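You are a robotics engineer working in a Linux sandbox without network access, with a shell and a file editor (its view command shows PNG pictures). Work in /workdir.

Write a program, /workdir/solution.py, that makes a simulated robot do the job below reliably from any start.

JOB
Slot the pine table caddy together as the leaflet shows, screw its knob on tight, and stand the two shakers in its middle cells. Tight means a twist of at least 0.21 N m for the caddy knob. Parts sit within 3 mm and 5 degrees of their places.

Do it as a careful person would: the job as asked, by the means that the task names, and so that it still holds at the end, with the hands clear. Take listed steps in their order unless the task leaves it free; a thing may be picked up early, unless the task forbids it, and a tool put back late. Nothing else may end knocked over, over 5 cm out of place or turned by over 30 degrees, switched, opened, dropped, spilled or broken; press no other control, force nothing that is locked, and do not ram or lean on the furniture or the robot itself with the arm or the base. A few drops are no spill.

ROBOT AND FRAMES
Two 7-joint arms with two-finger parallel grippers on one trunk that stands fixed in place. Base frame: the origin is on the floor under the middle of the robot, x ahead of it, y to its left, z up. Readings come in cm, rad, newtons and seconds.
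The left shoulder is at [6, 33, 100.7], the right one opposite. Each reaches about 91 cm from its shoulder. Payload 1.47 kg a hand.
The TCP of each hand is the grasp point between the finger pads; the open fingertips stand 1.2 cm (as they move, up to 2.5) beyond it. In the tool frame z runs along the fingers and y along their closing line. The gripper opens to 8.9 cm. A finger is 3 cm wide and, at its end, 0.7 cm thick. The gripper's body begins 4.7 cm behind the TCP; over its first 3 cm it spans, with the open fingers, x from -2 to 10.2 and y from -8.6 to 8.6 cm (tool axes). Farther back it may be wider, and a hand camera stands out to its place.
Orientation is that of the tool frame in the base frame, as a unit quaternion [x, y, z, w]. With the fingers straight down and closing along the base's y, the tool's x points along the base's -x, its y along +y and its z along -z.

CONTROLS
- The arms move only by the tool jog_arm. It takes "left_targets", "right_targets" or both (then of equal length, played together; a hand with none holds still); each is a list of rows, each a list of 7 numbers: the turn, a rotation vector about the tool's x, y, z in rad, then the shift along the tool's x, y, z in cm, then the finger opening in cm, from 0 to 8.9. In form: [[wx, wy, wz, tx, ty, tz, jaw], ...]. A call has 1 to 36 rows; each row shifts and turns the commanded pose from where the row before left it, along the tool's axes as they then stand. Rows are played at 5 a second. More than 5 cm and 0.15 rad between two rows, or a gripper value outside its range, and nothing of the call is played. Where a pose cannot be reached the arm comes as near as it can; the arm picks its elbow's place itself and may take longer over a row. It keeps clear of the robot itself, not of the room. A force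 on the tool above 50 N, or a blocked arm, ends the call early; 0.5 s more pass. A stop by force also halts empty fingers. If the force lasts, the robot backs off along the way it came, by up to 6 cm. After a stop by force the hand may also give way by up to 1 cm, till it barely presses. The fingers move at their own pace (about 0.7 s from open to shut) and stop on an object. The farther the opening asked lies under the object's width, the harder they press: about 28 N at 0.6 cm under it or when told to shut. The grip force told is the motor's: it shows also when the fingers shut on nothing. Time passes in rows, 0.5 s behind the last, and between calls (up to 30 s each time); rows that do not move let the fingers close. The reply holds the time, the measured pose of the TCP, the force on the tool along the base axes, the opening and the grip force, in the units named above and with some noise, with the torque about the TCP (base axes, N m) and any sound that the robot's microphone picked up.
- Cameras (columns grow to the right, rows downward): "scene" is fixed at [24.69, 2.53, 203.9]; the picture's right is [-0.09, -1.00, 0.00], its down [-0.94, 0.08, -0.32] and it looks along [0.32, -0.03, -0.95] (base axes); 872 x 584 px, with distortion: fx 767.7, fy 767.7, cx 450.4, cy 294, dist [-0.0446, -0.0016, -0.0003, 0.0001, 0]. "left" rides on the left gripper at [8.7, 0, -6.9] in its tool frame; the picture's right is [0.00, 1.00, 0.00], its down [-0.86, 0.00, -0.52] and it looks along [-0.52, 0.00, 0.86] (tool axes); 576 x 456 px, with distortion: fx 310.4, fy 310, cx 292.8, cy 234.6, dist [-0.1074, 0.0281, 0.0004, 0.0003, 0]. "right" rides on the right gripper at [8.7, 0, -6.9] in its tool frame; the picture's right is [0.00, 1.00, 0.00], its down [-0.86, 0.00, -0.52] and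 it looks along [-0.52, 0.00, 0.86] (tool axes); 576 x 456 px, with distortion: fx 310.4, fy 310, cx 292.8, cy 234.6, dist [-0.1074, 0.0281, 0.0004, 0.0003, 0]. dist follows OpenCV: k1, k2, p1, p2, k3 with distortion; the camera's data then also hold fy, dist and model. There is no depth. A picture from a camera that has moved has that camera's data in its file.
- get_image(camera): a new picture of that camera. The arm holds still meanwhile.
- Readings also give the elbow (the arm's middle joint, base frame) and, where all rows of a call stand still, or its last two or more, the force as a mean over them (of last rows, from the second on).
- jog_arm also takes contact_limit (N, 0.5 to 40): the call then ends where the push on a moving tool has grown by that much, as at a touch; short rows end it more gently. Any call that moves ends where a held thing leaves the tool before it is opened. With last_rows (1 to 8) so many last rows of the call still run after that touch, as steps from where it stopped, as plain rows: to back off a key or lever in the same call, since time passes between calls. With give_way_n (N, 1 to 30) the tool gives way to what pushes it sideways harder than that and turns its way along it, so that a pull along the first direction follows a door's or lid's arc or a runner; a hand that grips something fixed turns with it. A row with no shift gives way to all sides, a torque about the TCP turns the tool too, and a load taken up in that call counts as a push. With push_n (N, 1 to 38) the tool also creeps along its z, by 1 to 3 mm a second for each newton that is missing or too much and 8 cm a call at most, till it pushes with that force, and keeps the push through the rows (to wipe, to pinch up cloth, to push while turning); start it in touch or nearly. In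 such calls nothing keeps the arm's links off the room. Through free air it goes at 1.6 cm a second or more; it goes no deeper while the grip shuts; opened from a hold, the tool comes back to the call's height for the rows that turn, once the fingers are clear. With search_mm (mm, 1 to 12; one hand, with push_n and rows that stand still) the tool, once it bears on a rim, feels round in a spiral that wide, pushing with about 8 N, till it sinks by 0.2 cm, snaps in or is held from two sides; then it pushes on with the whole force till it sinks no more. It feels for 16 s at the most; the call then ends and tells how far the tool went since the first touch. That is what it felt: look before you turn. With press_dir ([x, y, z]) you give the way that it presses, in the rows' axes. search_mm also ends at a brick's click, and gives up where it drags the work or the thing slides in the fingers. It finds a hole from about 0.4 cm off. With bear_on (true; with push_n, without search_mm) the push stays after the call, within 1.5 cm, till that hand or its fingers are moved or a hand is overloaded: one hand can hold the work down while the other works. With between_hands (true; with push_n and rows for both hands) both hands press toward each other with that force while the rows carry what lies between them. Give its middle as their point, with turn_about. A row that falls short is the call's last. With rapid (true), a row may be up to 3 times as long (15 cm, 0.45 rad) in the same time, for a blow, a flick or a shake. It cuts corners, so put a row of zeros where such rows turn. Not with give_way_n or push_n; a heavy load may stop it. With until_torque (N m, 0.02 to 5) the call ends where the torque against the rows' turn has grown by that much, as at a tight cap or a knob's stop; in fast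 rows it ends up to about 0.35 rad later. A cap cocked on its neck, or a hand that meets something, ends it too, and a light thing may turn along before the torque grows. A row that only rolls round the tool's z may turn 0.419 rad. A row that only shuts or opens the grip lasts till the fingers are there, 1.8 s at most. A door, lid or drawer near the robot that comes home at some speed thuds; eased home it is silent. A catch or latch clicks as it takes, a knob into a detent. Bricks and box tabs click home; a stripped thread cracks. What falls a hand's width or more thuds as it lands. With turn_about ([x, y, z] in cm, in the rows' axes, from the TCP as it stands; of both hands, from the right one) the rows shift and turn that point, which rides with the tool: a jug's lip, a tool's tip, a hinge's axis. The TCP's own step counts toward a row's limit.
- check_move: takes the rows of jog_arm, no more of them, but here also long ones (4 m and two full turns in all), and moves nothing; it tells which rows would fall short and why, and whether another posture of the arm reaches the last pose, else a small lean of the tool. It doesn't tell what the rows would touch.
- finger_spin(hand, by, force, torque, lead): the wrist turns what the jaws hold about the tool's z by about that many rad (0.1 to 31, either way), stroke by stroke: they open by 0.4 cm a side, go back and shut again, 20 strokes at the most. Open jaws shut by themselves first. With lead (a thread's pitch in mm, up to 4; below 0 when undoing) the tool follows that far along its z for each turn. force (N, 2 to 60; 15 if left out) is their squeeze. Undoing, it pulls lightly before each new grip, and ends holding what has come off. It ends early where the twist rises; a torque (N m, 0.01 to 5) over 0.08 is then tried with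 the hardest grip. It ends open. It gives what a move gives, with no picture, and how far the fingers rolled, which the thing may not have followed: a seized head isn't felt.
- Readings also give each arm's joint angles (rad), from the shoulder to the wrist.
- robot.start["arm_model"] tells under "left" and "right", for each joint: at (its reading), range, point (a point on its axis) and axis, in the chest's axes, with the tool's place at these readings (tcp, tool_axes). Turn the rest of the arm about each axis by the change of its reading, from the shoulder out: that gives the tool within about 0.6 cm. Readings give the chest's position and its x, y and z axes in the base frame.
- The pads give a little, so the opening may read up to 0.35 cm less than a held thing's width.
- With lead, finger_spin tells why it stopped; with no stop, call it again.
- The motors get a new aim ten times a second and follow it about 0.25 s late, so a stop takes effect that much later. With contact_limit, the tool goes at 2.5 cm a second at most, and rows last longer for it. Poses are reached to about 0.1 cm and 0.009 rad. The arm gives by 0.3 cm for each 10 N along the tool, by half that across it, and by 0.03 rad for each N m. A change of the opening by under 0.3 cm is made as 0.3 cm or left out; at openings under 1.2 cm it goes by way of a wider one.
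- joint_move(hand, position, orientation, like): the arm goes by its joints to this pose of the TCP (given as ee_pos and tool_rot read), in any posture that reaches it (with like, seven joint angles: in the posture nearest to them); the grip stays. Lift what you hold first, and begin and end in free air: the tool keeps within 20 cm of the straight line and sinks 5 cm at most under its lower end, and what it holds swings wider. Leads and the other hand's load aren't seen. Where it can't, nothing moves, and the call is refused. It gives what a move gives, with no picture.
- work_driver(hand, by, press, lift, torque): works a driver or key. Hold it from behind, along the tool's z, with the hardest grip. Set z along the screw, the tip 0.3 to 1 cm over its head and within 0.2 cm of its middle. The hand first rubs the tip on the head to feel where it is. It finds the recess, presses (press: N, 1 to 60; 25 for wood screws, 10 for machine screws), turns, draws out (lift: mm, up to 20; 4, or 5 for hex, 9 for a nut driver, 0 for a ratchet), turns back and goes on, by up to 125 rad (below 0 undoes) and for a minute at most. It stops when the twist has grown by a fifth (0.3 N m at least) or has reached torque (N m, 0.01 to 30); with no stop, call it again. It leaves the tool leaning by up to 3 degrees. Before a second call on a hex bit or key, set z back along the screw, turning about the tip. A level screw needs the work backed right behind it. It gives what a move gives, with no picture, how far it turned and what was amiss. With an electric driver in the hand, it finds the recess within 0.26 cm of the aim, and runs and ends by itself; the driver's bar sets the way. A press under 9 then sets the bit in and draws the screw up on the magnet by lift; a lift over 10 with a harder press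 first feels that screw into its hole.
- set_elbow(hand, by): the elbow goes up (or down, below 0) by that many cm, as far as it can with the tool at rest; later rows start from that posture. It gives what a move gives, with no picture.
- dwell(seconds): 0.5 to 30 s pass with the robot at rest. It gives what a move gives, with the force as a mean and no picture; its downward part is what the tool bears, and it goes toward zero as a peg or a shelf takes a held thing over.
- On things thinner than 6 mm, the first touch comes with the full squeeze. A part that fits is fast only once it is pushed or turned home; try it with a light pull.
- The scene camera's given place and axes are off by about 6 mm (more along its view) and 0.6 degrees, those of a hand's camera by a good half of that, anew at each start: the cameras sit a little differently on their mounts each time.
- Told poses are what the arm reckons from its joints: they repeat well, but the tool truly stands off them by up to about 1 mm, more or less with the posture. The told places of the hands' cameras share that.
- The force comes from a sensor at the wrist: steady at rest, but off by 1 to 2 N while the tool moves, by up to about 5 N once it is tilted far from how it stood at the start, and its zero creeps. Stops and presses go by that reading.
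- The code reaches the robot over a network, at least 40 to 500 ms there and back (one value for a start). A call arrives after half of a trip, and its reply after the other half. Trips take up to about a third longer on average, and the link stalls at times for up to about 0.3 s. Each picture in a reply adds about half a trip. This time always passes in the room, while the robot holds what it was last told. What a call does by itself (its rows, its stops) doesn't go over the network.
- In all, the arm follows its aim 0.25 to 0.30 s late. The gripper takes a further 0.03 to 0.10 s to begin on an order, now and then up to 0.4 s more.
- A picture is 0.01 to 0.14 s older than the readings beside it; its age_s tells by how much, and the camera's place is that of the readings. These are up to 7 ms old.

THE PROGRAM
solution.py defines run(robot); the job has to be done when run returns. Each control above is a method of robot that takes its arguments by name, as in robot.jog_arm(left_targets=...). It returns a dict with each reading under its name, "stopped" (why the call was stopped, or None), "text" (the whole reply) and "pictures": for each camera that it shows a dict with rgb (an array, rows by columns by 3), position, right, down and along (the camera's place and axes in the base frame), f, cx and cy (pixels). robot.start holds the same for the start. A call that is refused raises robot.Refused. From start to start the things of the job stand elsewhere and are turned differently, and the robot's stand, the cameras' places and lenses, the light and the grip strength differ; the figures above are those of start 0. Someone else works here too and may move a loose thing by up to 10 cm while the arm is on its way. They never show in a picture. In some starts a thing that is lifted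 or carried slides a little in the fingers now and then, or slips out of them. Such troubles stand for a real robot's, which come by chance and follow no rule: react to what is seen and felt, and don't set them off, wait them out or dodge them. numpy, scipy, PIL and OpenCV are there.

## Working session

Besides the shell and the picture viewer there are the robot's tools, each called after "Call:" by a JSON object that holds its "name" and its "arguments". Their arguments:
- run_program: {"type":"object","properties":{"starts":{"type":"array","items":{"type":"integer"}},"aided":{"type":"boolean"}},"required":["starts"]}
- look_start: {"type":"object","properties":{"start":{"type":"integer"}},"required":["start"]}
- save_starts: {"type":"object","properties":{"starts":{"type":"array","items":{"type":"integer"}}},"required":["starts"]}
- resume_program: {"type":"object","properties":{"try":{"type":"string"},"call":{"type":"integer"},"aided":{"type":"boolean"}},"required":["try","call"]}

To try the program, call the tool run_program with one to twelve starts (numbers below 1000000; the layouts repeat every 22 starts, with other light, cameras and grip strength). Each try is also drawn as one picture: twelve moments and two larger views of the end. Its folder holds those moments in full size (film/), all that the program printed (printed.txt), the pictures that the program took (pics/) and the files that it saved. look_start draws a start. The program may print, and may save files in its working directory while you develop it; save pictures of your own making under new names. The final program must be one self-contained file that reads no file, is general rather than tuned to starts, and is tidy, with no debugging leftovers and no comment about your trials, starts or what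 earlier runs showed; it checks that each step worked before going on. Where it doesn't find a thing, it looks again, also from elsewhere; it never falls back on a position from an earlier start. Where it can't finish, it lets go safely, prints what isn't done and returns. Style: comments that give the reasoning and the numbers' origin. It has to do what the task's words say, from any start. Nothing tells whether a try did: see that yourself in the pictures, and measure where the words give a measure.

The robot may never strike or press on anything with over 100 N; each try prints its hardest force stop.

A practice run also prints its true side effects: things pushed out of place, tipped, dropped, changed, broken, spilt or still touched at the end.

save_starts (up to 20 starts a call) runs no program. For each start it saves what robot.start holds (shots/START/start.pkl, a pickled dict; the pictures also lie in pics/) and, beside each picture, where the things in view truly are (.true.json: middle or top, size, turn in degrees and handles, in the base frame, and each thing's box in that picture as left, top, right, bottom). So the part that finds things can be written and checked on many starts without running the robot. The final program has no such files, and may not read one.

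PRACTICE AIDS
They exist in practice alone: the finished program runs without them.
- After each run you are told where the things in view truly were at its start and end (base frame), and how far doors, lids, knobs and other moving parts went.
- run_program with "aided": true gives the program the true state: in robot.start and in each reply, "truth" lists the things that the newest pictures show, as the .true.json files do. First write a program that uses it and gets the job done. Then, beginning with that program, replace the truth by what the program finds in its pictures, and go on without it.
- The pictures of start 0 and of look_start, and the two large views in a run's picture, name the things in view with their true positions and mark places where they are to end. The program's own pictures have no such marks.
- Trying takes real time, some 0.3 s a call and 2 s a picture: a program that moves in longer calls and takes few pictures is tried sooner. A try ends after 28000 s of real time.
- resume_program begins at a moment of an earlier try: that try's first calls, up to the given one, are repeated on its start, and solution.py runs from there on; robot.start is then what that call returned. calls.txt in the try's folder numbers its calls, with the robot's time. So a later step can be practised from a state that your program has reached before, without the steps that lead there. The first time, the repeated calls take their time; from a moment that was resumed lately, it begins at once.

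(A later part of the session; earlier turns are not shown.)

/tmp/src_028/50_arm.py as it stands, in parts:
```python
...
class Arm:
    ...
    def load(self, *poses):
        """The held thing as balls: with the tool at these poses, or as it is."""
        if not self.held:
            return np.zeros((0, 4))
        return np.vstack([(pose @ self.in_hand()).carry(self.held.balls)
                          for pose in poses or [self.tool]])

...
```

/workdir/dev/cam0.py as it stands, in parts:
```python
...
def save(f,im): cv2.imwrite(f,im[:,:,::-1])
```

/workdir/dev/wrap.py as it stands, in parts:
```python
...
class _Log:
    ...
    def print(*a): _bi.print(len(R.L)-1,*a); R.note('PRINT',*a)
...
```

```bash
cd /workdir; ls runs/028_start159; ls runs/028_start159/film
```

```text
calls.txt
film
film.png
pics
printed.txt
solution.py
00_0s.png
01_25s.png
02_68s.png
03_85s.png
04_105s.png
05_167s.png
06_283s.png
07_443s.png
08_558s.png
09_671s.png
10_856s.png
11_1053s.png
```

```bash
cd /workdir && python - <<'E'
from PIL import Image
import json
fs=['052_left','065_left','068_right','070_right']
ims=[Image.open(f'runs/028_start159/pics/{f}.png').convert('RGB') for f in fs]
W,H=ims[0].size
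o=Image.new('RGB',(2*W,2*H))
for i,m in enumerate(ims): o.paste(m,((i%2)*W,(i//2)*H))
o.save('/tmp/v159.png')
for f in fs: print(f,json.load(open(f'runs/028_start159/pics/{f}.json'))['position'])
E
```

```text
052_left [75.65, 0.24, 99.07]
065_left [59.72, 31.94, 117.88]
068_right [58.83, -8.9, 117.92]
070_right [57.3, 11.78, 107.95]
```

View /tmp/v159.png

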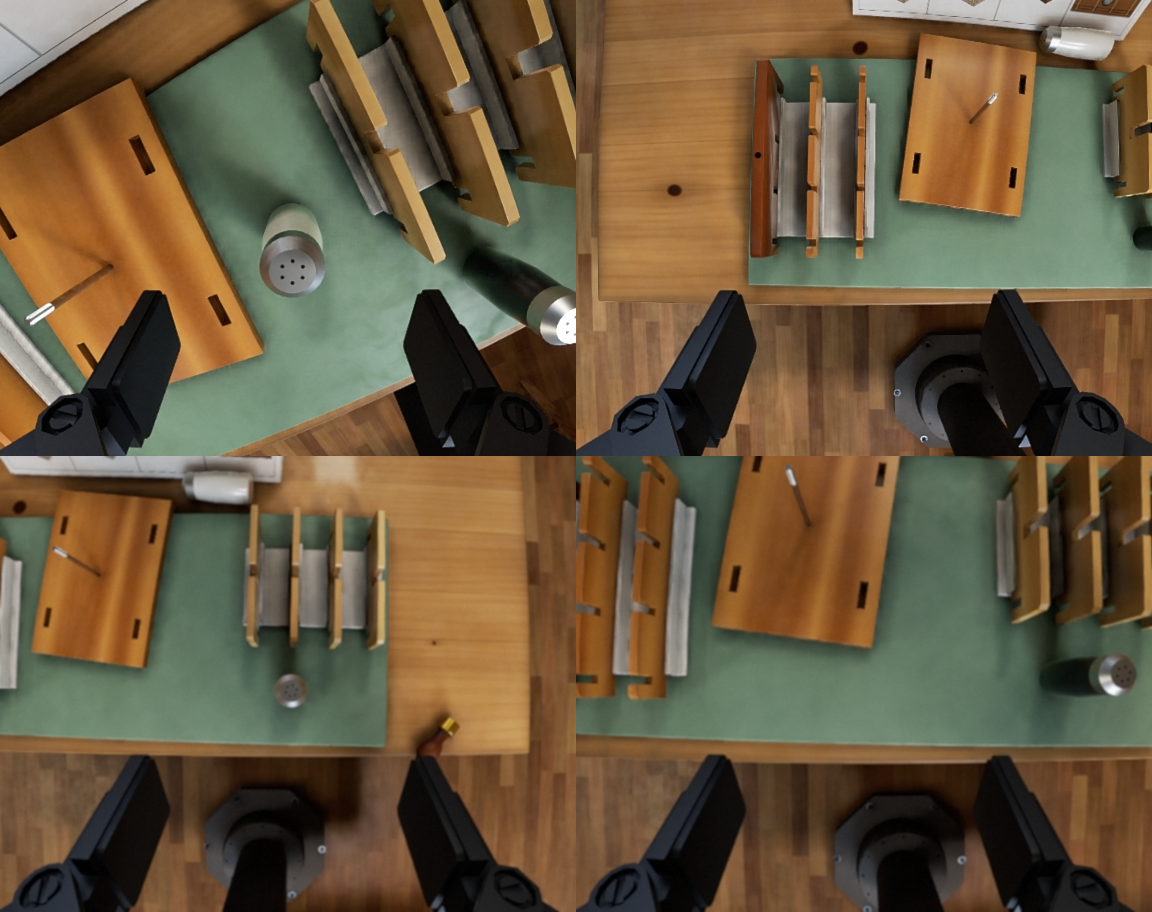

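```bash
cd /workdir; cat src/60_crew.py | sed -n '/def look/,$p'
```

```text
    def look(self, arm):
        """A picture. Loose things that should show in it and don't are noted as doubtful."""
        scene, view = self.scene, arm.look()
        for body in (*scene.shakers, scene.knob):
            loose = body in scene.known and not body.parent
            if loose and colour_match([view], body, scene.known, 1) < 0.15:
                self.doubtful.add(body)
        # The floor is loose till it carries a part; its slots tell whether it is still in place.
        floor = scene.floor
        bare = floor in scene.known and not floor.parent and not scene.family(floor)[1:]
        if bare and len(Edges(view, [floor], scene.known, 1).uv) > 70:
            if not self.sees(floor, [view], 0.7) and scene.scores[floor][0] < SHOWN:
                self.doubtful.add(floor)
        return view

    def look_at(self, body, slopes):
        """Bring the camera that gets there best to a close view; returns its arm, if any."""
        def merit(eye):
            return 1 - 0.5 * self.scene.hidden(body, eye)

        options = [(*self.vantage(arm, body.middle(), slopes, 21, merit=merit), arm)
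                   for arm in self.arms if not arm.held]
        _, pose, arm = min(options, key=lambda option: option[0])
        if pose is None:
            return None
        self.travel(arm, pose, OPEN)
        self.worker = None
        return arm

    def sees(self, body, views, wide=1.0):
        """Whether the body, with what it rides on, shows about where it is believed to be.
        If so, the belief is corrected."""
        root = body.chain()[-1]
        believed = poses_of(self.scene.family(root))
        if self.scene.settle(root, views, wide) > SHOWN and (
                body is root or self.scene.judge([body], views) > 0.8 * SHOWN):
            return True
        put_back(believed)
        return False

    def overview(self, spots):
        """Pictures straight down; each spot is the camera's place in the cutting board's axes."""
        views, self.worker = [], None
        for arm in self.arms:
            if arm.held and spots:
                self.withdraw(arm)
        for x, y, height in spots:
            arm = self.arms[int(y < 0)]
            arm = arm.other if arm.held else arm
            # A hand that can't get past the other's load looks from nearer its own side.
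            for shift in (0, 13, 26):
                spot = self.scene.mat.out((x, y + shift * arm.sign, 0))
                pose = arm.leaned(camera_pose(spot, 0, 0, height))
                with contextlib.suppress(NoWay):
                    if arm.strain([pose], -1) < np.inf:
                        self.travel(arm, pose, OPEN)
                        views.append(arm.look())
                        break
        return views

    def locate(self, body, views):
        """Find a thing anew: in the given views from above, else in others from nearer by."""
        scene, views, fallen = self.scene, list(views), body in self.fallen
        scene.forget(body)
        # Telling how a fallen thing leans takes pictures from places that aren't in one line.
        x, y, _ = np.clip(scene.mat.into(body.middle()), (-8, -30, 0), (0, 30, 0))
        rounds = [[(x - 11, y, 33), (x + 2, y, 33)] * fallen, [(-3, 9, 33), (-12, -9, 33)],
                  [(-8, 42, 38), (-8, -44, 38)], [(-13, 14, 33), (2, -22, 33)]]
        for k, spots in enumerate(rounds):
            views = views[:2 * fallen or 2 * (k == 0)] + self.overview(spots)
            score = views and scene.find(body, views, fallen or k == 3)
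            if score:
                # What shows poorly is confirmed from close by, and from another side.
                near = score < 1.6 * SHOWN and self.look_at(body, (15, 0, 30))
                if not near or self.sees(body, [near.look()], 0.7):
                    return
                scene.forget(body)
        raise Trouble(f"the {body.name} is nowhere to be seen")

    def lose(self, body):
        self.scene.forget(body)
        body.put(body.world())
        body.home, self.scene.missed[body] = None, [body.middle()]
        self.fallen.add(body)

    def take_stock(self):
        """Look over the whole table, and find what isn't where it was."""
        scene = self.scene
        views = self.overview([(-9, 19, 43), (-9, -22, 43)])
        if not views:
            raise NoWay("no hand can get over the table to look")
        racks = [rack for rack in (scene.long_rack, scene.short_rack) if scene.family(rack)[1:]]
        things = [scene.floor, *racks, *scene.shakers, scene.knob, *scene.boards]
        loose = [b for b in things if b.parent is None]
        unseen = [b for b in loose if b in scene.known and not self.sees(b, views)]
        for rack in scene.long_rack, scene.short_rack:  # an empty one only has to be kept clear of
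            if rack not in racks:
                self.sees(rack, views)
        # What has fallen comes first, as it may hide something that hasn't moved at all.
        for body in sorted(loose, key=lambda b: (b not in self.fallen, b in unseen)):
            group, points = scene.family(body), body.world().out(body.balls[:, :3])
            shown = max(view.shows(points, scene.besides(group)).mean() for view in views)
            if body in unseen and shown < 0.4:
                scene.known = scene.besides(group) + group
            elif body not in scene.known or body in unseen and not self.sees(body, views):
                for other in unseen:
                    if other is not body and is_turned(other) and not self.sees(other, views):
                        scene.forget(other)
                self.locate(body, views)
        self.doubtful.clear()

    def survey(self):
        """Find the cutting board and the kit, and calibrate both hand cameras on them."""
        # Once calibrated, all parts score over 0.6; in a rack that is a notch off, about 0.5.
        scene, needed = self.scene, 0.56 - 0.04 * self.failures
        # From 43 cm up, two pictures cover all of the table that the arms can work on.
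        for x, y in ((60, 6), (56, -6), (56, 18)):
            for arm in self.arms:
                arm.swing_to(camera_pose(vec(x, y + 22 * arm.sign, 75), 0, 0, 43))
            views = [arm.look() for arm in self.arms]
            if scene.find_mat(views) and all(
                    scene.find(b, views) for b in (scene.floor, scene.long_rack, scene.short_rack)):
                break
        else:
            raise Trouble("the cutting board with the kit on it is nowhere to be seen")
        # Tilting and rolling a hand tells its camera's error from that of the things' places.
        for arm in self.arms:
            self.withdraw(arm.other)
            toward = arm.azimuth(scene.floor.t)
            place = scene.floor.t + spin(toward) @ vec(-14, 0, 21.5)
            poses = [Frame(place + 3 * EZ * bool(roll),
                           tool_axes(toward, tilt * DEG) @ spin(roll * DEG))
                     for tilt, roll in ((22, 80), (12, 0), (22, -80))]
            _, aslant = self.vantage(arm, scene.floor.t, (30, 25, 35), 30)
            for pose in poses + [aslant] * bool(aslant):
                self.travel(arm, arm.leaned(pose), OPEN)
                views.append(arm.look())
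        # Uncalibrated views can mislead the search, so what fits poorly afterwards is sought anew.
        for _ in range(3):
            poor = [body for body, score in scene.calibrate(views).items() if score < needed]
            if not poor or not all(scene.find(body, views[:2]) for body in poor):
                break
        if poor:
            raise Trouble(f"the pictures of the {poor[0].name} don't agree with each other")
        for body in (*scene.shakers, scene.knob):
            self.locate(body, views[:2])
```

```bash
cd /workdir && sed -n '520,$p' src/70_handling.py; cat src/00_head.py
```

```text
    def sight_caddy(self, arm):
        """Locate the caddy with both cameras, in this arm's reckoning; returns the views."""
        scene = self.scene
        views = own, side = self.look(arm), self.look(arm.other)
        caddy = scene.family(scene.floor)
        believed, results = poses_of([*caddy, side.slack]), []
        # From close by, the own camera may see too little of the caddy to find it by itself.
        for guides in ([own], [], views):
            put_back(believed)
            if not guides or self.sees(scene.floor, guides, 0.7):
                ranges = {0: (0.8, 0.1), 1: (0.8, 0.1), 2: (0.4, 0.4)}
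                sweep([side], caddy, scene.known, side.slack, ranges, 20)
                scene.adjust(views, caddy, {scene.floor: UPRIGHT, side.slack: OTHER_ARM})
                results.append((scene.judge(caddy, views), poses_of([*caddy, side.slack])))
                if results[-1][0] > 0.7:
                    break
        score, best = max(results, key=lambda result: result[0])
        if score < SHOWN:
            put_back(believed)
            raise Trouble("the caddy isn't where it was")
        put_back(best)
        return views

    def line_up(self, arm, pose):
        """Look and correct till the held thing hangs at a pose given in the floor's axes."""
        scene, body = self.scene, arm.held

        def miss():
            ends = np.array([body.low, body.high]) * [1, 0, 1]
            return np.abs((body.world().out(ends) - pose.world().out(ends)) * [1, 1, 0.3]).max()

        for _ in range(4):
            views = self.sight_caddy(arm)
            if self.sight_held(arm, views) < 0.8 * SHOWN:
                raise Trouble(f"the {body.name} doesn't show in the fingers")
            scene.adjust(views, [*scene.family(scene.floor), body], {
                scene.floor: UPRIGHT, views[1].slack: OTHER_ARM, arm.pinch: arm.leeway()})
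            near = miss() < 0.2 and arm.at(pose.world() @ arm.in_hand().inverse(), 0.5)
            for _ in range(2 if near else 1):
                if miss() > 0.05:       # the joints have 0.75 mm of play each way
                    arm.go(arm.leaned(pose.world() @ arm.in_hand().inverse()), pace=1.5)
            if near:
                return

    def fit_in(self, body, goals, aside=0.0):
        """Lower a part into its place in the caddy; says whether any place could be reached.

        aside: how far outward it keeps till the last centimetre.
        """
        if self.is_in(body, goals):
            return True
        arm = self.take(body, lambda: goals)
        if not arm:
            return False
        for _ in range(3 * (body in self.scene.boards)):
            if self.choose(arm, goals, 20):
                break
            arm = self.hand_over(arm, goals)
        goal = self.choose(arm, goals)
        if not goal and body in self.scene.boards:
            raise Trouble(f"the {body.name} can't be brought to its place as it is held")
        if not goal:
            return False
        seat = goal.pose
        out = unit(seat.t * [1, 1, 0]) * aside

        def over(rise, shift=out):
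            return Frame(seat.t + EZ * rise + shift, seat.R, seat.parent)

        def tool(rise, shift=out):
            return over(rise, shift).world() @ arm.in_hand().inverse()

        def lower(rise, shift, force=5):
            arm.feel(tool(rise, shift), force, 0.4 if goal.entry > 2 and force < 10 else 0.2, 0.5)
            return body.world().t[2] - seat.world().t[2]

        self.travel(arm, arm.leaned(tool(goal.entry + 1 + arm.sag(), 4 * out)))
        self.post_watcher(arm, goal)
        for attempt in range(3):
            self.line_up(arm, over(goal.entry + 0.5))
            if aside and lower(0.7, out) < 0.9:
                arm.go(tool(0.7, 0))
            shift = np.zeros(3)
            high = lower(-0.3, shift)
            # The post fits to within 1 mm. What stands on the rim is tried a bit to each side.
            for turn in range(0, 360, 60) if not aside else ():
                if abs(high - goal.entry) < 0.4:
                    shift = spin((turn + 30 * attempt) * DEG) @ EX * (0.13 + 0.04 * attempt)
                    for _ in range(2):
                        arm.move(tool(goal.entry + 0.5, shift))
                    high = lower(-0.3, shift)
            if 0.2 < high < goal.entry - 0.3 and not aside:     # it has gone in, but rubs
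                high = lower(-0.3, shift, 12)
            if high < 0.35:
                self.release(arm)
                body.put(seat.world())
                if not self.verify(arm, body, seat):
                    raise Trouble(f"the {body.name} doesn't sit in its place")
                return True
            start = arm.tool.world()
            arm.go(arm.path(start, start.moved(EZ * (goal.entry + 1 - high))), pace=1.5)
        raise Trouble(f"the {body.name} stops {high:.1f} cm above its place")

    def is_in(self, body, goals):
        """Whether a fresh look shows the part in its place already, as after a fall into it."""
        pose = body.world()
        seat = min((goal.pose for goal in goals), key=lambda seat: seat.world().apart(pose)[1])
        near = norm(seat.world().t - pose.t) < 1.3 and lean(body) < 10 * DEG
        if not near or any(arm.held is body for arm in self.arms):
            return False
        arm = self.look_at(body, (25, 35, 15))
        return bool(arm) and self.verify(arm, body, seat)

    def offset(self, body, seat, views):
        """How far a part is off its seat: (sideways, in height, slant); infinite if unseen."""
        scene = self.scene
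        # The post leaves the knob only its height, and a shaker has nothing to be stuck on.
        side, rise = 0.1 if body is scene.knob else 0.5, 0.1 if body in scene.shakers else 1.2
        ranges = {0: (side, 0.1), 1: (side, 0.1), 2: (rise, 0.1)}
        sweep(views, [body], scene.known, body, ranges, 24)
        free = np.r_[side / 2, side / 2, rise / 3, vec(6, 6, 2) * side * DEG]
        scene.adjust(views, [body], {body: free})
        if scene.judge([body], views) < 0.8 * SHOWN:
            return [np.inf] * 3
        ends = [body.pivot + s * EX * body.high * (not is_turned(body)) for s in (-1, 1)]
        shift = body.out(ends) - seat.out(ends)
        slant = angle_between(body.R[:, 2], seat.R[:, 2])
        return norm(shift[:, :2], axis=1).max(), shift[:, 2].max(), slant

    def verify(self, arm, body, seat):
        """Check in pictures that a part sits in its place; a board that stands proud is pressed."""
        scene = self.scene
        # 3 mm and 5 degrees are allowed. A board that is down is held nearer than that by its
        # joints, so for boards the height decides. The knob is drawn down by its thread.
        limits = ((0.45, 0.2, 7 * DEG) if body in scene.boards else
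                  (0.27, 0.27, 4.5 * DEG) if body in scene.shakers else (0.3, 0.6, 5 * DEG))
        body.put(body.world(), scene.floor)
        for _ in range(3):
            body.home, body.tipped = Frame(seat.t, seat.R), False
            body.play = JOINT_PLAY * (3 if is_turned(body) else 1)
            offset = self.offset(body, seat, self.sight_caddy(arm))
            if np.all(np.less(offset, limits)):
                return True
            if is_turned(body) or offset[0] == np.inf or not self.press(arm, body):
                break
        body.put(body.world())
        body.home, body.tipped = None, body in scene.boards
        return False

    def press(self, arm, board):
        """Press on a board's higher end with the shut fingers; says whether that could be done."""
        pose, height = board.world(), board.high[2]
        end = np.sign(pose.R[2, 0]) * (5 if abs(pose.R[2, 0]) > 0.5 * DEG else 1.8)
        point, options = pose.out((end, 0, height)), []
        for side, tilt in itertools.product((90, 270), (0, 10, 20)):    # the tips lie across it
            tool = fingertips_on(point, heading(pose.R[:, 0]) + side * DEG, tilt * DEG)
            cost = arm.strain([tool], 3)[0] + 0.03 * tilt + self.crowding(arm, tool, [0], [board])
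            options.append((cost, tool))
        cost, tool = min(options, key=lambda option: option[0])
        if cost == np.inf:
            return False
        self.travel(arm, tool.moved(2.5 * EZ), 0)
        arm.feel(tool.moved(-2 * EZ), 12, 0.3, 2)
        arm.move(tool.moved(4 * EZ))
        arm.set_jaw(OPEN)
        return True
"""Slots the pine table caddy together, screws its knob tight and stands the shakers in it.

The hand cameras find the parts by matching measured 3-D shapes to the edges and colours in
their pictures. For each part the program picks the arm and grip that suit both where it is and
where it goes, lines it up while the other hand's camera watches from the side, lowers it by
feel, and measures in fresh pictures that it sits in its place. After a slip or a surprise it
looks over the table again and repeats the step. Lengths are in cm, angles in rad.
"""
```

```bash
cd /workdir && cat dev/dbg.py; sed -n '/^class Scene/,$p' src/40*.py | head -330
```

```text
"""exec with N set: job,M=upto(N,k) runs the mock through k steps (cached by pickle is not possible; rerun)"""
import sys
src=open('/workdir/dev/mock.py').read().replace("if __name__=='__main__': main()","")
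exec(compile(src,'mock','exec'),globals())
def upto(n,k,**o):
    OPT.update(o); M=Mock(n); job=Job(M)
    for name,step in job.steps()[:k]:
        if not job.attempt(name,step): print('FAILED',name); break
    return job,M
class Scene:
    """The program's belief about the table, kept up to date from pictures."""

    def __init__(self):
        self.mat = Body("cutting board", MAT)
        # The leaflet leans back from just behind the cutting board; the hands stay out of there.
        steps = [block(x, 60, -45, 45, -2, z) for x, z in ((19, 6), (22, 14), (25, 27))]
        self.backdrop = Body("leaflet", steps, parent=self.mat)
        self.floor = new_floor()
        self.long_rack, long_boards = new_rack("long rack", 19, 15.6, [
            ("side rail", SIDE_RAIL, -6), ("side rail", SIDE_RAIL, 0),
            ("middle rail", MIDDLE_RAIL, 6)])
        self.short_rack, self.cross_boards = new_rack("short rack", 11, 19.2, [
            ("cross board", CROSS_BOARD, y) for y in (7.8, 2.6, -2.6, -7.8)])
        self.side_rails, self.middle_rail = long_boards[:2], long_boards[2]
        self.boards = long_boards + self.cross_boards
        self.knob = new_knob()
        self.shakers = [new_shaker(), new_shaker()]
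        self.known = []     # the bodies that have been found
        self.missed = collections.defaultdict(list)     # where each got lost, then where it wasn't
        self.scores = {}    # for the last fit: {body: (agreement of its edges, points seen)}

    def top(self):
        """Height of the cutting board's top."""
        return self.mat.t[2]

    def support(self, point):
        """Height of what is under a point: the caddy's floor, the cutting board or the table."""
        on_mat, on_floor = ((np.abs(b.world().into(point)) < b.high)[:2].all()
                            for b in (self.mat, self.floor))
        return self.top() + (FLOOR_THICK if on_floor else 0 if on_mat else -MAT_THICK)

    def family(self, body):
        """A body and all that rides with it."""
        return [b for b in dict.fromkeys([body, *self.boards, self.knob, *self.shakers])
                if body in b.chain()]

    def besides(self, bodies):
        return [b for b in self.known if b not in bodies]

    def forget(self, body):
        if body in self.known:
            self.missed[body].append(body.middle())
        self.known = self.besides(self.family(body))

    def room(self, points, ignore=()):
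        """Each point's distance from the table and all that is on it."""
        table = points[:, 2] - self.top() + MAT_THICK + 100 * (self.mat in ignore)
        bodies = [b for b in [*self.known, self.backdrop] if b not in ignore]
        return np.min([table, *(body.distance(points) for body in bodies)], 0)

    def clearance(self, balls, ignore=()):
        return (self.room(balls[:, :3], ignore) - balls[:, 3]).min(initial=np.inf)

    def hidden(self, body, eye):
        """The share of a body that other things hide from a place."""
        points = body.world().out(body.balls[::2, :3])
        return np.any([other.hides(eye, points) for other in self.besides([body])], 0).mean()

    # -- fitting

    def lay(self, body):
        """Give a lying turned body the height and slant at which it rests on what is under it."""
        pose, shape = body.world(), body.shapes[0]
        h = np.linspace(0.4, shape.h[-1] - 0.4, 15)
        drops, half = np.arange(1.5, -3.0, -0.04), shape.radius(h)[:, None] / 2
        centres = pose.out(h[:, None] * EZ)[:, None] + drops[:, None] * EZ
        # Only its underside is tested: what it merely lies against doesn't carry it.
        room = self.room((centres - half[..., None] * EZ).reshape(-1, 3), [body])
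        touch = room.reshape(len(h), -1) < half
        touch[:, -1] = True
        z = centres[np.arange(len(h)), touch.argmax(1), 2]
        # It lies on the two points, one each side of its middle, that hold the middle highest.
        middle = body.pivot[2]
        slopes = [(z[i], (z[j] - z[i]) / (h[j] - h[i]), h[i])
                  for i in range(8) for j in range(8, 15)]
        height, slope = max((z0 + slope * (middle - h0), slope) for z0, slope, h0 in slopes)
        R = spin(heading(pose.R[:, 2])) @ rot(EY * np.arccos(np.clip(slope, -0.6, 0.6)))
        body.put(Frame(np.r_[body.middle()[:2], height] - R @ body.pivot, R))

    def settle(self, body, views, wide=1.0):
        """Fit a body and what rides with it to the views; returns how well it shows (0 to 1)."""
        group = self.family(body)
        others, shift = self.besides(group), (wide, 0.125)
        if body.tipped:
            sweep(views, group, others, body, {0: shift, 1: shift, 2: shift}, 24)
            sweep(views, group, others, body, {k: (9 * DEG, 1.5 * DEG) for k in (3, 4, 5)})
            free = LOOSE
        elif stands(body):
            turn = {} if is_turned(body) else {5: (3 * DEG, 0.75 * DEG)}
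            sweep(views, group, others, body, {0: shift, 1: shift, 2: (0.3, 0.3), **turn}, 24)
            free = UPRIGHT
        else:
            for _ in range(2):      # its own x axis points down
                self.lay(body)
                sweep(views, group, others, body, {1: shift, 2: shift, 3: (12 * DEG, 3 * DEG)}, 24)
            self.lay(body)
            free = vec(0.1, 0.5, 0.5, 6 * DEG, 1.5 * DEG, 0)
        self.adjust(views, group, {body: free})
        return self.judge(group, views)

    def adjust(self, views, bodies, free, blurs=(2, 1.2, 0.8)):
        """Fit the bodies to the views; those that ride with another keep within their play."""
        riders = [b for b in bodies if b.home]
        self.scores = fit(views, bodies, self.known, {**{b: b.play for b in riders}, **free}, blurs,
                          {b: b.home for b in riders if b not in free})

    def judge(self, bodies, views):
        """One figure for the edges (of the last fit) and the colours of some bodies."""
        seen = sum(self.scores[b][1] for b in bodies)
        edges = sum(self.scores[b][0] * self.scores[b][1] for b in bodies) / (seen + 10)
        shown = [b for b in bodies if self.scores[b][1] > 0.1 * seen] or bodies
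        colours = np.mean([colour_match(views, b, self.known) for b in shown])
        return edges * max(ramp(colours, 0.15, 0.6), ramp(edges, 0.5, 0.8))

    def calibrate(self, views):
        """Find the cameras' mounting errors: all views have to show the same rigid things.
        Returns how well the floor, and the worst board in each rack, then fit."""
        roots = [self.mat, self.floor, self.long_rack, self.short_rack]
        bodies = sum(map(self.family, roots), [])
        free = {**{v.mount: MOUNT_ERROR for v in views}, **{v.slack: ARM_ERROR for v in views},
                **{b: UPRIGHT * [1, 1, 4, 1, 1, 1] for b in roots}}
        for _ in range(4):
            before = np.array([view.mount.t for view in views])
            # A board that is left free too soon clings to a neighbour's edge.
            for board in self.boards:
                board.put(board.parent @ board.home, board.parent)
            # The long rack hides much of one end of the cutting board, which is only known now.
            sweep(views[:2], [self.mat], bodies, self.mat, {1: (5, 0.2)}, 48)
            for view in views:
                ranges = {2: (1.2, 0.3), 3: (0.05, 0.005), 4: (0.05, 0.005)}
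                sweep([view], bodies, [], view.slack, ranges, 24)
                fit([view], bodies, [], {view.slack: 2 * MOUNT_ERROR}, (3, 1.5))
            fit(views, bodies, [], free, (1.5,))
            for view in views:
                view.slack.put(Frame())
            fit(views, bodies, [], free, (2,))
            self.adjust(views, bodies, free, (1.2, 0.8))
            if np.abs([view.mount.t for view in views] - before).max() < 0.1:
                break
        self.mat.t[2] = self.floor.t[2]     # the floor's edges are the sharper ones
        return {root: min(self.scores[b][0] for b in self.family(root)[1:] or [root])
                for root in roots[1:]}

    # -- searching

    def find_mat(self, views):
        """The green rectangle; the height at which it has its true size is its height."""
        green = np.any([Plan(view).colour(75.0, "green") > 127 for view in views], 0)
        mask = cv2.morphologyEx(green.astype(np.uint8), cv2.MORPH_OPEN, np.ones((3, 3)))
        # Things that stand on the board cut its green into pieces, so join these first.
        _, labels, stats, _ = cv2.connectedComponentsWithStats(cv2.dilate(mask, np.ones((15, 15))))
        if len(stats) < 2:
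            return False
        i, j = np.nonzero(mask * (labels == 1 + np.argmax(stats[1:, cv2.CC_STAT_AREA])))
        corners = cv2.boxPoints(cv2.minAreaRect(np.c_[Plan.X[i], Plan.Y[j]].astype(np.float32)))
        short, long = sorted([corners[1] - corners[0], corners[2] - corners[1]], key=norm)
        scale = norm(short) / 33
        if not (0.8 < scale < 1.25 and abs(norm(long) - 72) < 12):
            return False
        eye = np.mean([v.camera().t for v in views], 0)
        self.mat.put(Frame(eye + (np.r_[corners.mean(0), 75.0] - eye) / scale,
                           spin(wrap(heading(short), np.pi))))
        # What overhangs the board has edges that would pass for its own.
        self.known, views = [self.mat], [view.only("green") for view in views]
        sweep(views, [self.mat], [], self.mat, {1: (2, 0.2), 2: (2.4, 0.2)})
        # The cameras aren't calibrated yet, so each view may be off by their mounting error.
        free = {self.mat: UPRIGHT * [4, 4, 20, 1, 1, 1], **{v.slack: MOUNT_ERROR for v in views}}
        return fit(views, [self.mat], [], free, (5, 3, 2, 1))[self.mat][0] > SHOWN

    def rests(self, body):
        """The usual ways for a body to rest: (pose about the origin, yaws, whether aslant)."""
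        top = self.top()
        if is_turned(body):
            return [(Frame(EZ * top), [0.0], False), (Frame(EZ * (top - MAT_THICK)), [0.0], False),
                    (lying(body, top - MAT_THICK / 2), np.arange(0, 360, 10) * DEG, False)]
        board, period = body in self.boards, 360 if body is self.long_rack else 180
        return [(Frame(EZ * (top + RACK_BASE * board)), np.arange(0, period, 4) * DEG, board)]

    def aslant(self, body, turn, z):
        """A pose about the origin, turned so (degrees), its middle z over the cutting board."""
        R = rot(turn * DEG)
        return Frame(EZ * (self.top() + z) - R @ body.pivot, R)

    def rests_after_fall(self, body):
        """What has fallen may also be on a rack, in the caddy or on top of it, and aslant."""
        def resting(turn, z, step):
            return self.aslant(body, turn, z), np.arange(0, 360, step) * DEG, True

        if body in self.boards:
            flat = [resting(90 * EX, z + body.high[1], 4) for z in (0, 1.8, 6.7)]
            return flat + [resting(0 * EX, 7 + body.pivot[2], 4)]
        top, yaws = self.top(), np.arange(0, 360, 10) * DEG
        return ([(Frame(EZ * (top + FLOOR_THICK)), [0.0], False), resting(180 * EY, 4.5, 360)]
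                + [(lying(body, top + z), yaws, False) for z in (1.3, 7)]
                + [resting(tilt * EY, z, 10) for tilt in (30, 60, 120, 150) for z in (4, 7)])

    def near_mat(self, points, body):
        """Whether the body could have come to lie there. The table's front edge, which looks like
        a board, is 3 to 5 cm before the cutting board's."""
        x, y, _ = self.mat.into(points).T
        return (x > (-16 if body in self.boards else -22)) & (x < 16.5) & (np.abs(y) < 62)

    def possible(self, body):
        """Whether the body would rest on something near the cutting board, and be in nothing."""
        pose, ignore = body.world(), [self.mat, self.backdrop, *self.family(body)]
        if body.tipped:
            rests = -0.6 < self.clearance(pose.carry(body.balls), ignore[1:]) < 0.8
        else:
            standing = is_turned(body) and stands(body)
            rests = not standing or abs(pose.t[2] - self.support(pose.t)) < 0.8
        # Boards are thinner than the overlap that is let pass, so their middle line is tested too.
        core = pose.out(body.pivot + np.linspace(-0.7, 0.7, 9)[:, None] * EX * body.high)
        return (rests and self.near_mat(body.middle(), body)
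                and (self.room(core, ignore) < 0.15).mean() < 0.4
                and self.clearance(pose.carry(body.balls), ignore) > -1.05)

    def unlikely(self, body):
        """What is taken off a body's score for being far from where it got lost, or at a place
        where a closer look has already failed to show it."""
        lost, *wrong = [norm((body.middle() - place)[:2]) for place in self.missed[body]] or [0]
        return 0.004 * max(lost - 10, 0) + 0.08 * sum(distance < 3 for distance in wrong)

    def novelty(self, body, plans):
        """The share of the body's edges in the pictures that no known thing accounts for."""
        new = total = 1e-9
        for plan in plans:
            edges, z = Edges(plan.view, self.family(body), self.known, 3), round(self.top())
            old = plan.explained(z)[plan.cells(z, edges.points(), edges.tangents)]
            new, total = new + edges.agreement() @ ~old, total + edges.agreement().sum()
        return new / total

    @staticmethod
    def opacity(body, scans):
        """Whether the body hides the known edges behind it, from 0 to 1. Under a real thing they
        agree by chance, up to 0.25; a rack's ribs that only look like a shaker go on showing."""
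        shown = np.concatenate([
            scan.agreement()[body.hides(scan.view.camera().t, scan.points())] for scan in scans])
        return ramp(shown.sum() / (len(shown) + 20), 0.6, 0.25)

    def find(self, body, views, fallen=False):
        """Search the views for a body, fitting the best few places. Returns how well it shows."""
        # A board's long edges fit many things, so more is asked of it.
        needed = SHOWN * (1.3 if body in self.boards else 1)
        group = self.family(body)
        self.known, body.home = self.besides(group), None
        body.put(body.world())
        best, riders = (-np.inf, 0.0, poses_of(group), False), poses_of(group[1:])
        plans = [Plan(view, self.known) for view in views]
        scans = [Edges(view, self.known, [], 3) for view in views]
        for pose, body.tipped in self.candidates(body, views, fallen):
            body.put(pose)
            put_back(riders)
            score = self.settle(body, views, 1.2 if fallen and is_turned(body) else 0.6)
            if is_turned(body) or body in self.boards:
                score *= self.opacity(body, scans)
            if score > max(needed, best[0]) and self.possible(body):
                # A rack that is mistaken by one slot fits well, but for one board.
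                fits = [self.scores[b] for b in group]
                gaps = sum(seen > 80 and agreement < 0.12 for agreement, seen in fits)
                rank = 0.5 ** gaps * score * (0.4 + 0.6 * self.novelty(body, plans))
                rank -= self.unlikely(body)
                if rank > best[0]:
                    best = rank, score, poses_of(group), body.tipped
            if best[0] > 0.5 and not riders:    # rows of like boards fit in several ways
                break
        rank, score, poses, body.tipped = best
        put_back(poses)
        self.known += group if score else []
        return max(rank, 0.01) if score else 0.0

    def candidates(self, body, views, fallen):
        """Likely poses for a body, each with whether it is aslant; the usual ones come first."""
        for pose, tipped in self.places(body, views, self.rests(body)):
            # From above, the long rack looks much the same when it is turned by half.
            yield from ((turned, tipped) for turned in turns(pose, 1 + (body is self.long_rack)))
        if body in self.boards or fallen and is_turned(body):
            yield from self.places(body, views, self.rests_after_fall(body))
            yield from (self.leanings if body in self.boards else self.slants)(body, views)

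    def places(self, body, views, rests):
        """Poses for a body by templates of its rests, seen from above."""
        hits, queue = [[] for _ in rests], []
        for view in views:
            plan = Plan(view, self.known)
            for (rest, yaws, _), found in zip(rests, hits):
                body.put(rest)
                for score, place in plan.search(template(self.family(body)), yaws, 25):
                    body.put(place @ rest)
                    found.append((score - self.unlikely(body), place))
        for (rest, _, body.tipped), found in zip(rests, hits):
            places = []
            for score, place in sorted(found, key=lambda hit: -hit[0]):
                body.put(place @ rest)
                new = all(np.greater(place.apart(p), (1.0, 20 * DEG)).any() for p in places)
                if new and len(places) < 4 and (
                        self.near_mat(body.middle(), body) if body.tipped else self.possible(body)):
                    queue.append((0.3 * len(places) - score, body.world(), body.tipped))
                    places.append(place)
        return [entry[1:] for entry in sorted(queue, key=lambda entry: entry[0])[:16]]

    def slants(self, body, views):
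        """Poses for a turned thing at any slant and height, which it takes all views to tell."""
        blend, hits = Blend(views, self.known), []
        for tilt, z in itertools.product(range(0, 181, 20), np.arange(2, 10, 1.5)):
            rest = self.aslant(body, tilt * EY, z)
            body.put(rest)
            for score, place in blend.search(template([body]), np.arange(0, 360, 15) * DEG, 4):
                body.put(place @ rest)
                room = self.clearance(body.carry(body.balls), [self.backdrop])
                if self.near_mat(body.middle(), body) and abs(room) < 1.3:
                    hits.append((score - self.unlikely(body), body.world()))
        return [(pose, True) for _, pose in sorted(hits, key=lambda hit: -hit[0])[:10]]

    def leanings(self, board, views):
        """Poses for a board that leans in any way: straight edges that nothing accounts for are
        sought near where it got lost, then its outline along them."""
        z, lost = round(self.top()) + 3, self.missed[board][0]
        plans = [Plan(view, self.known, 0) for view in views]
        edges = straight_edges(plans, z, self.top() + np.arange(-0.6, 13, 0.4), lambda p: (
            self.near_mat(p, board) & (norm((p - lost)[:, :2], axis=1) < 28)))
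        hits = []
        for score, pose in (board_along(edge, board, plans, z) for edge in edges[:40]):
            if -2 < self.clearance(pose.carry(board.balls), [self.backdrop]) < 2:
                hits.append((score, pose))
        return [(pose, True) for _, pose in sorted(hits, key=lambda hit: -hit[0])[:10]]
```

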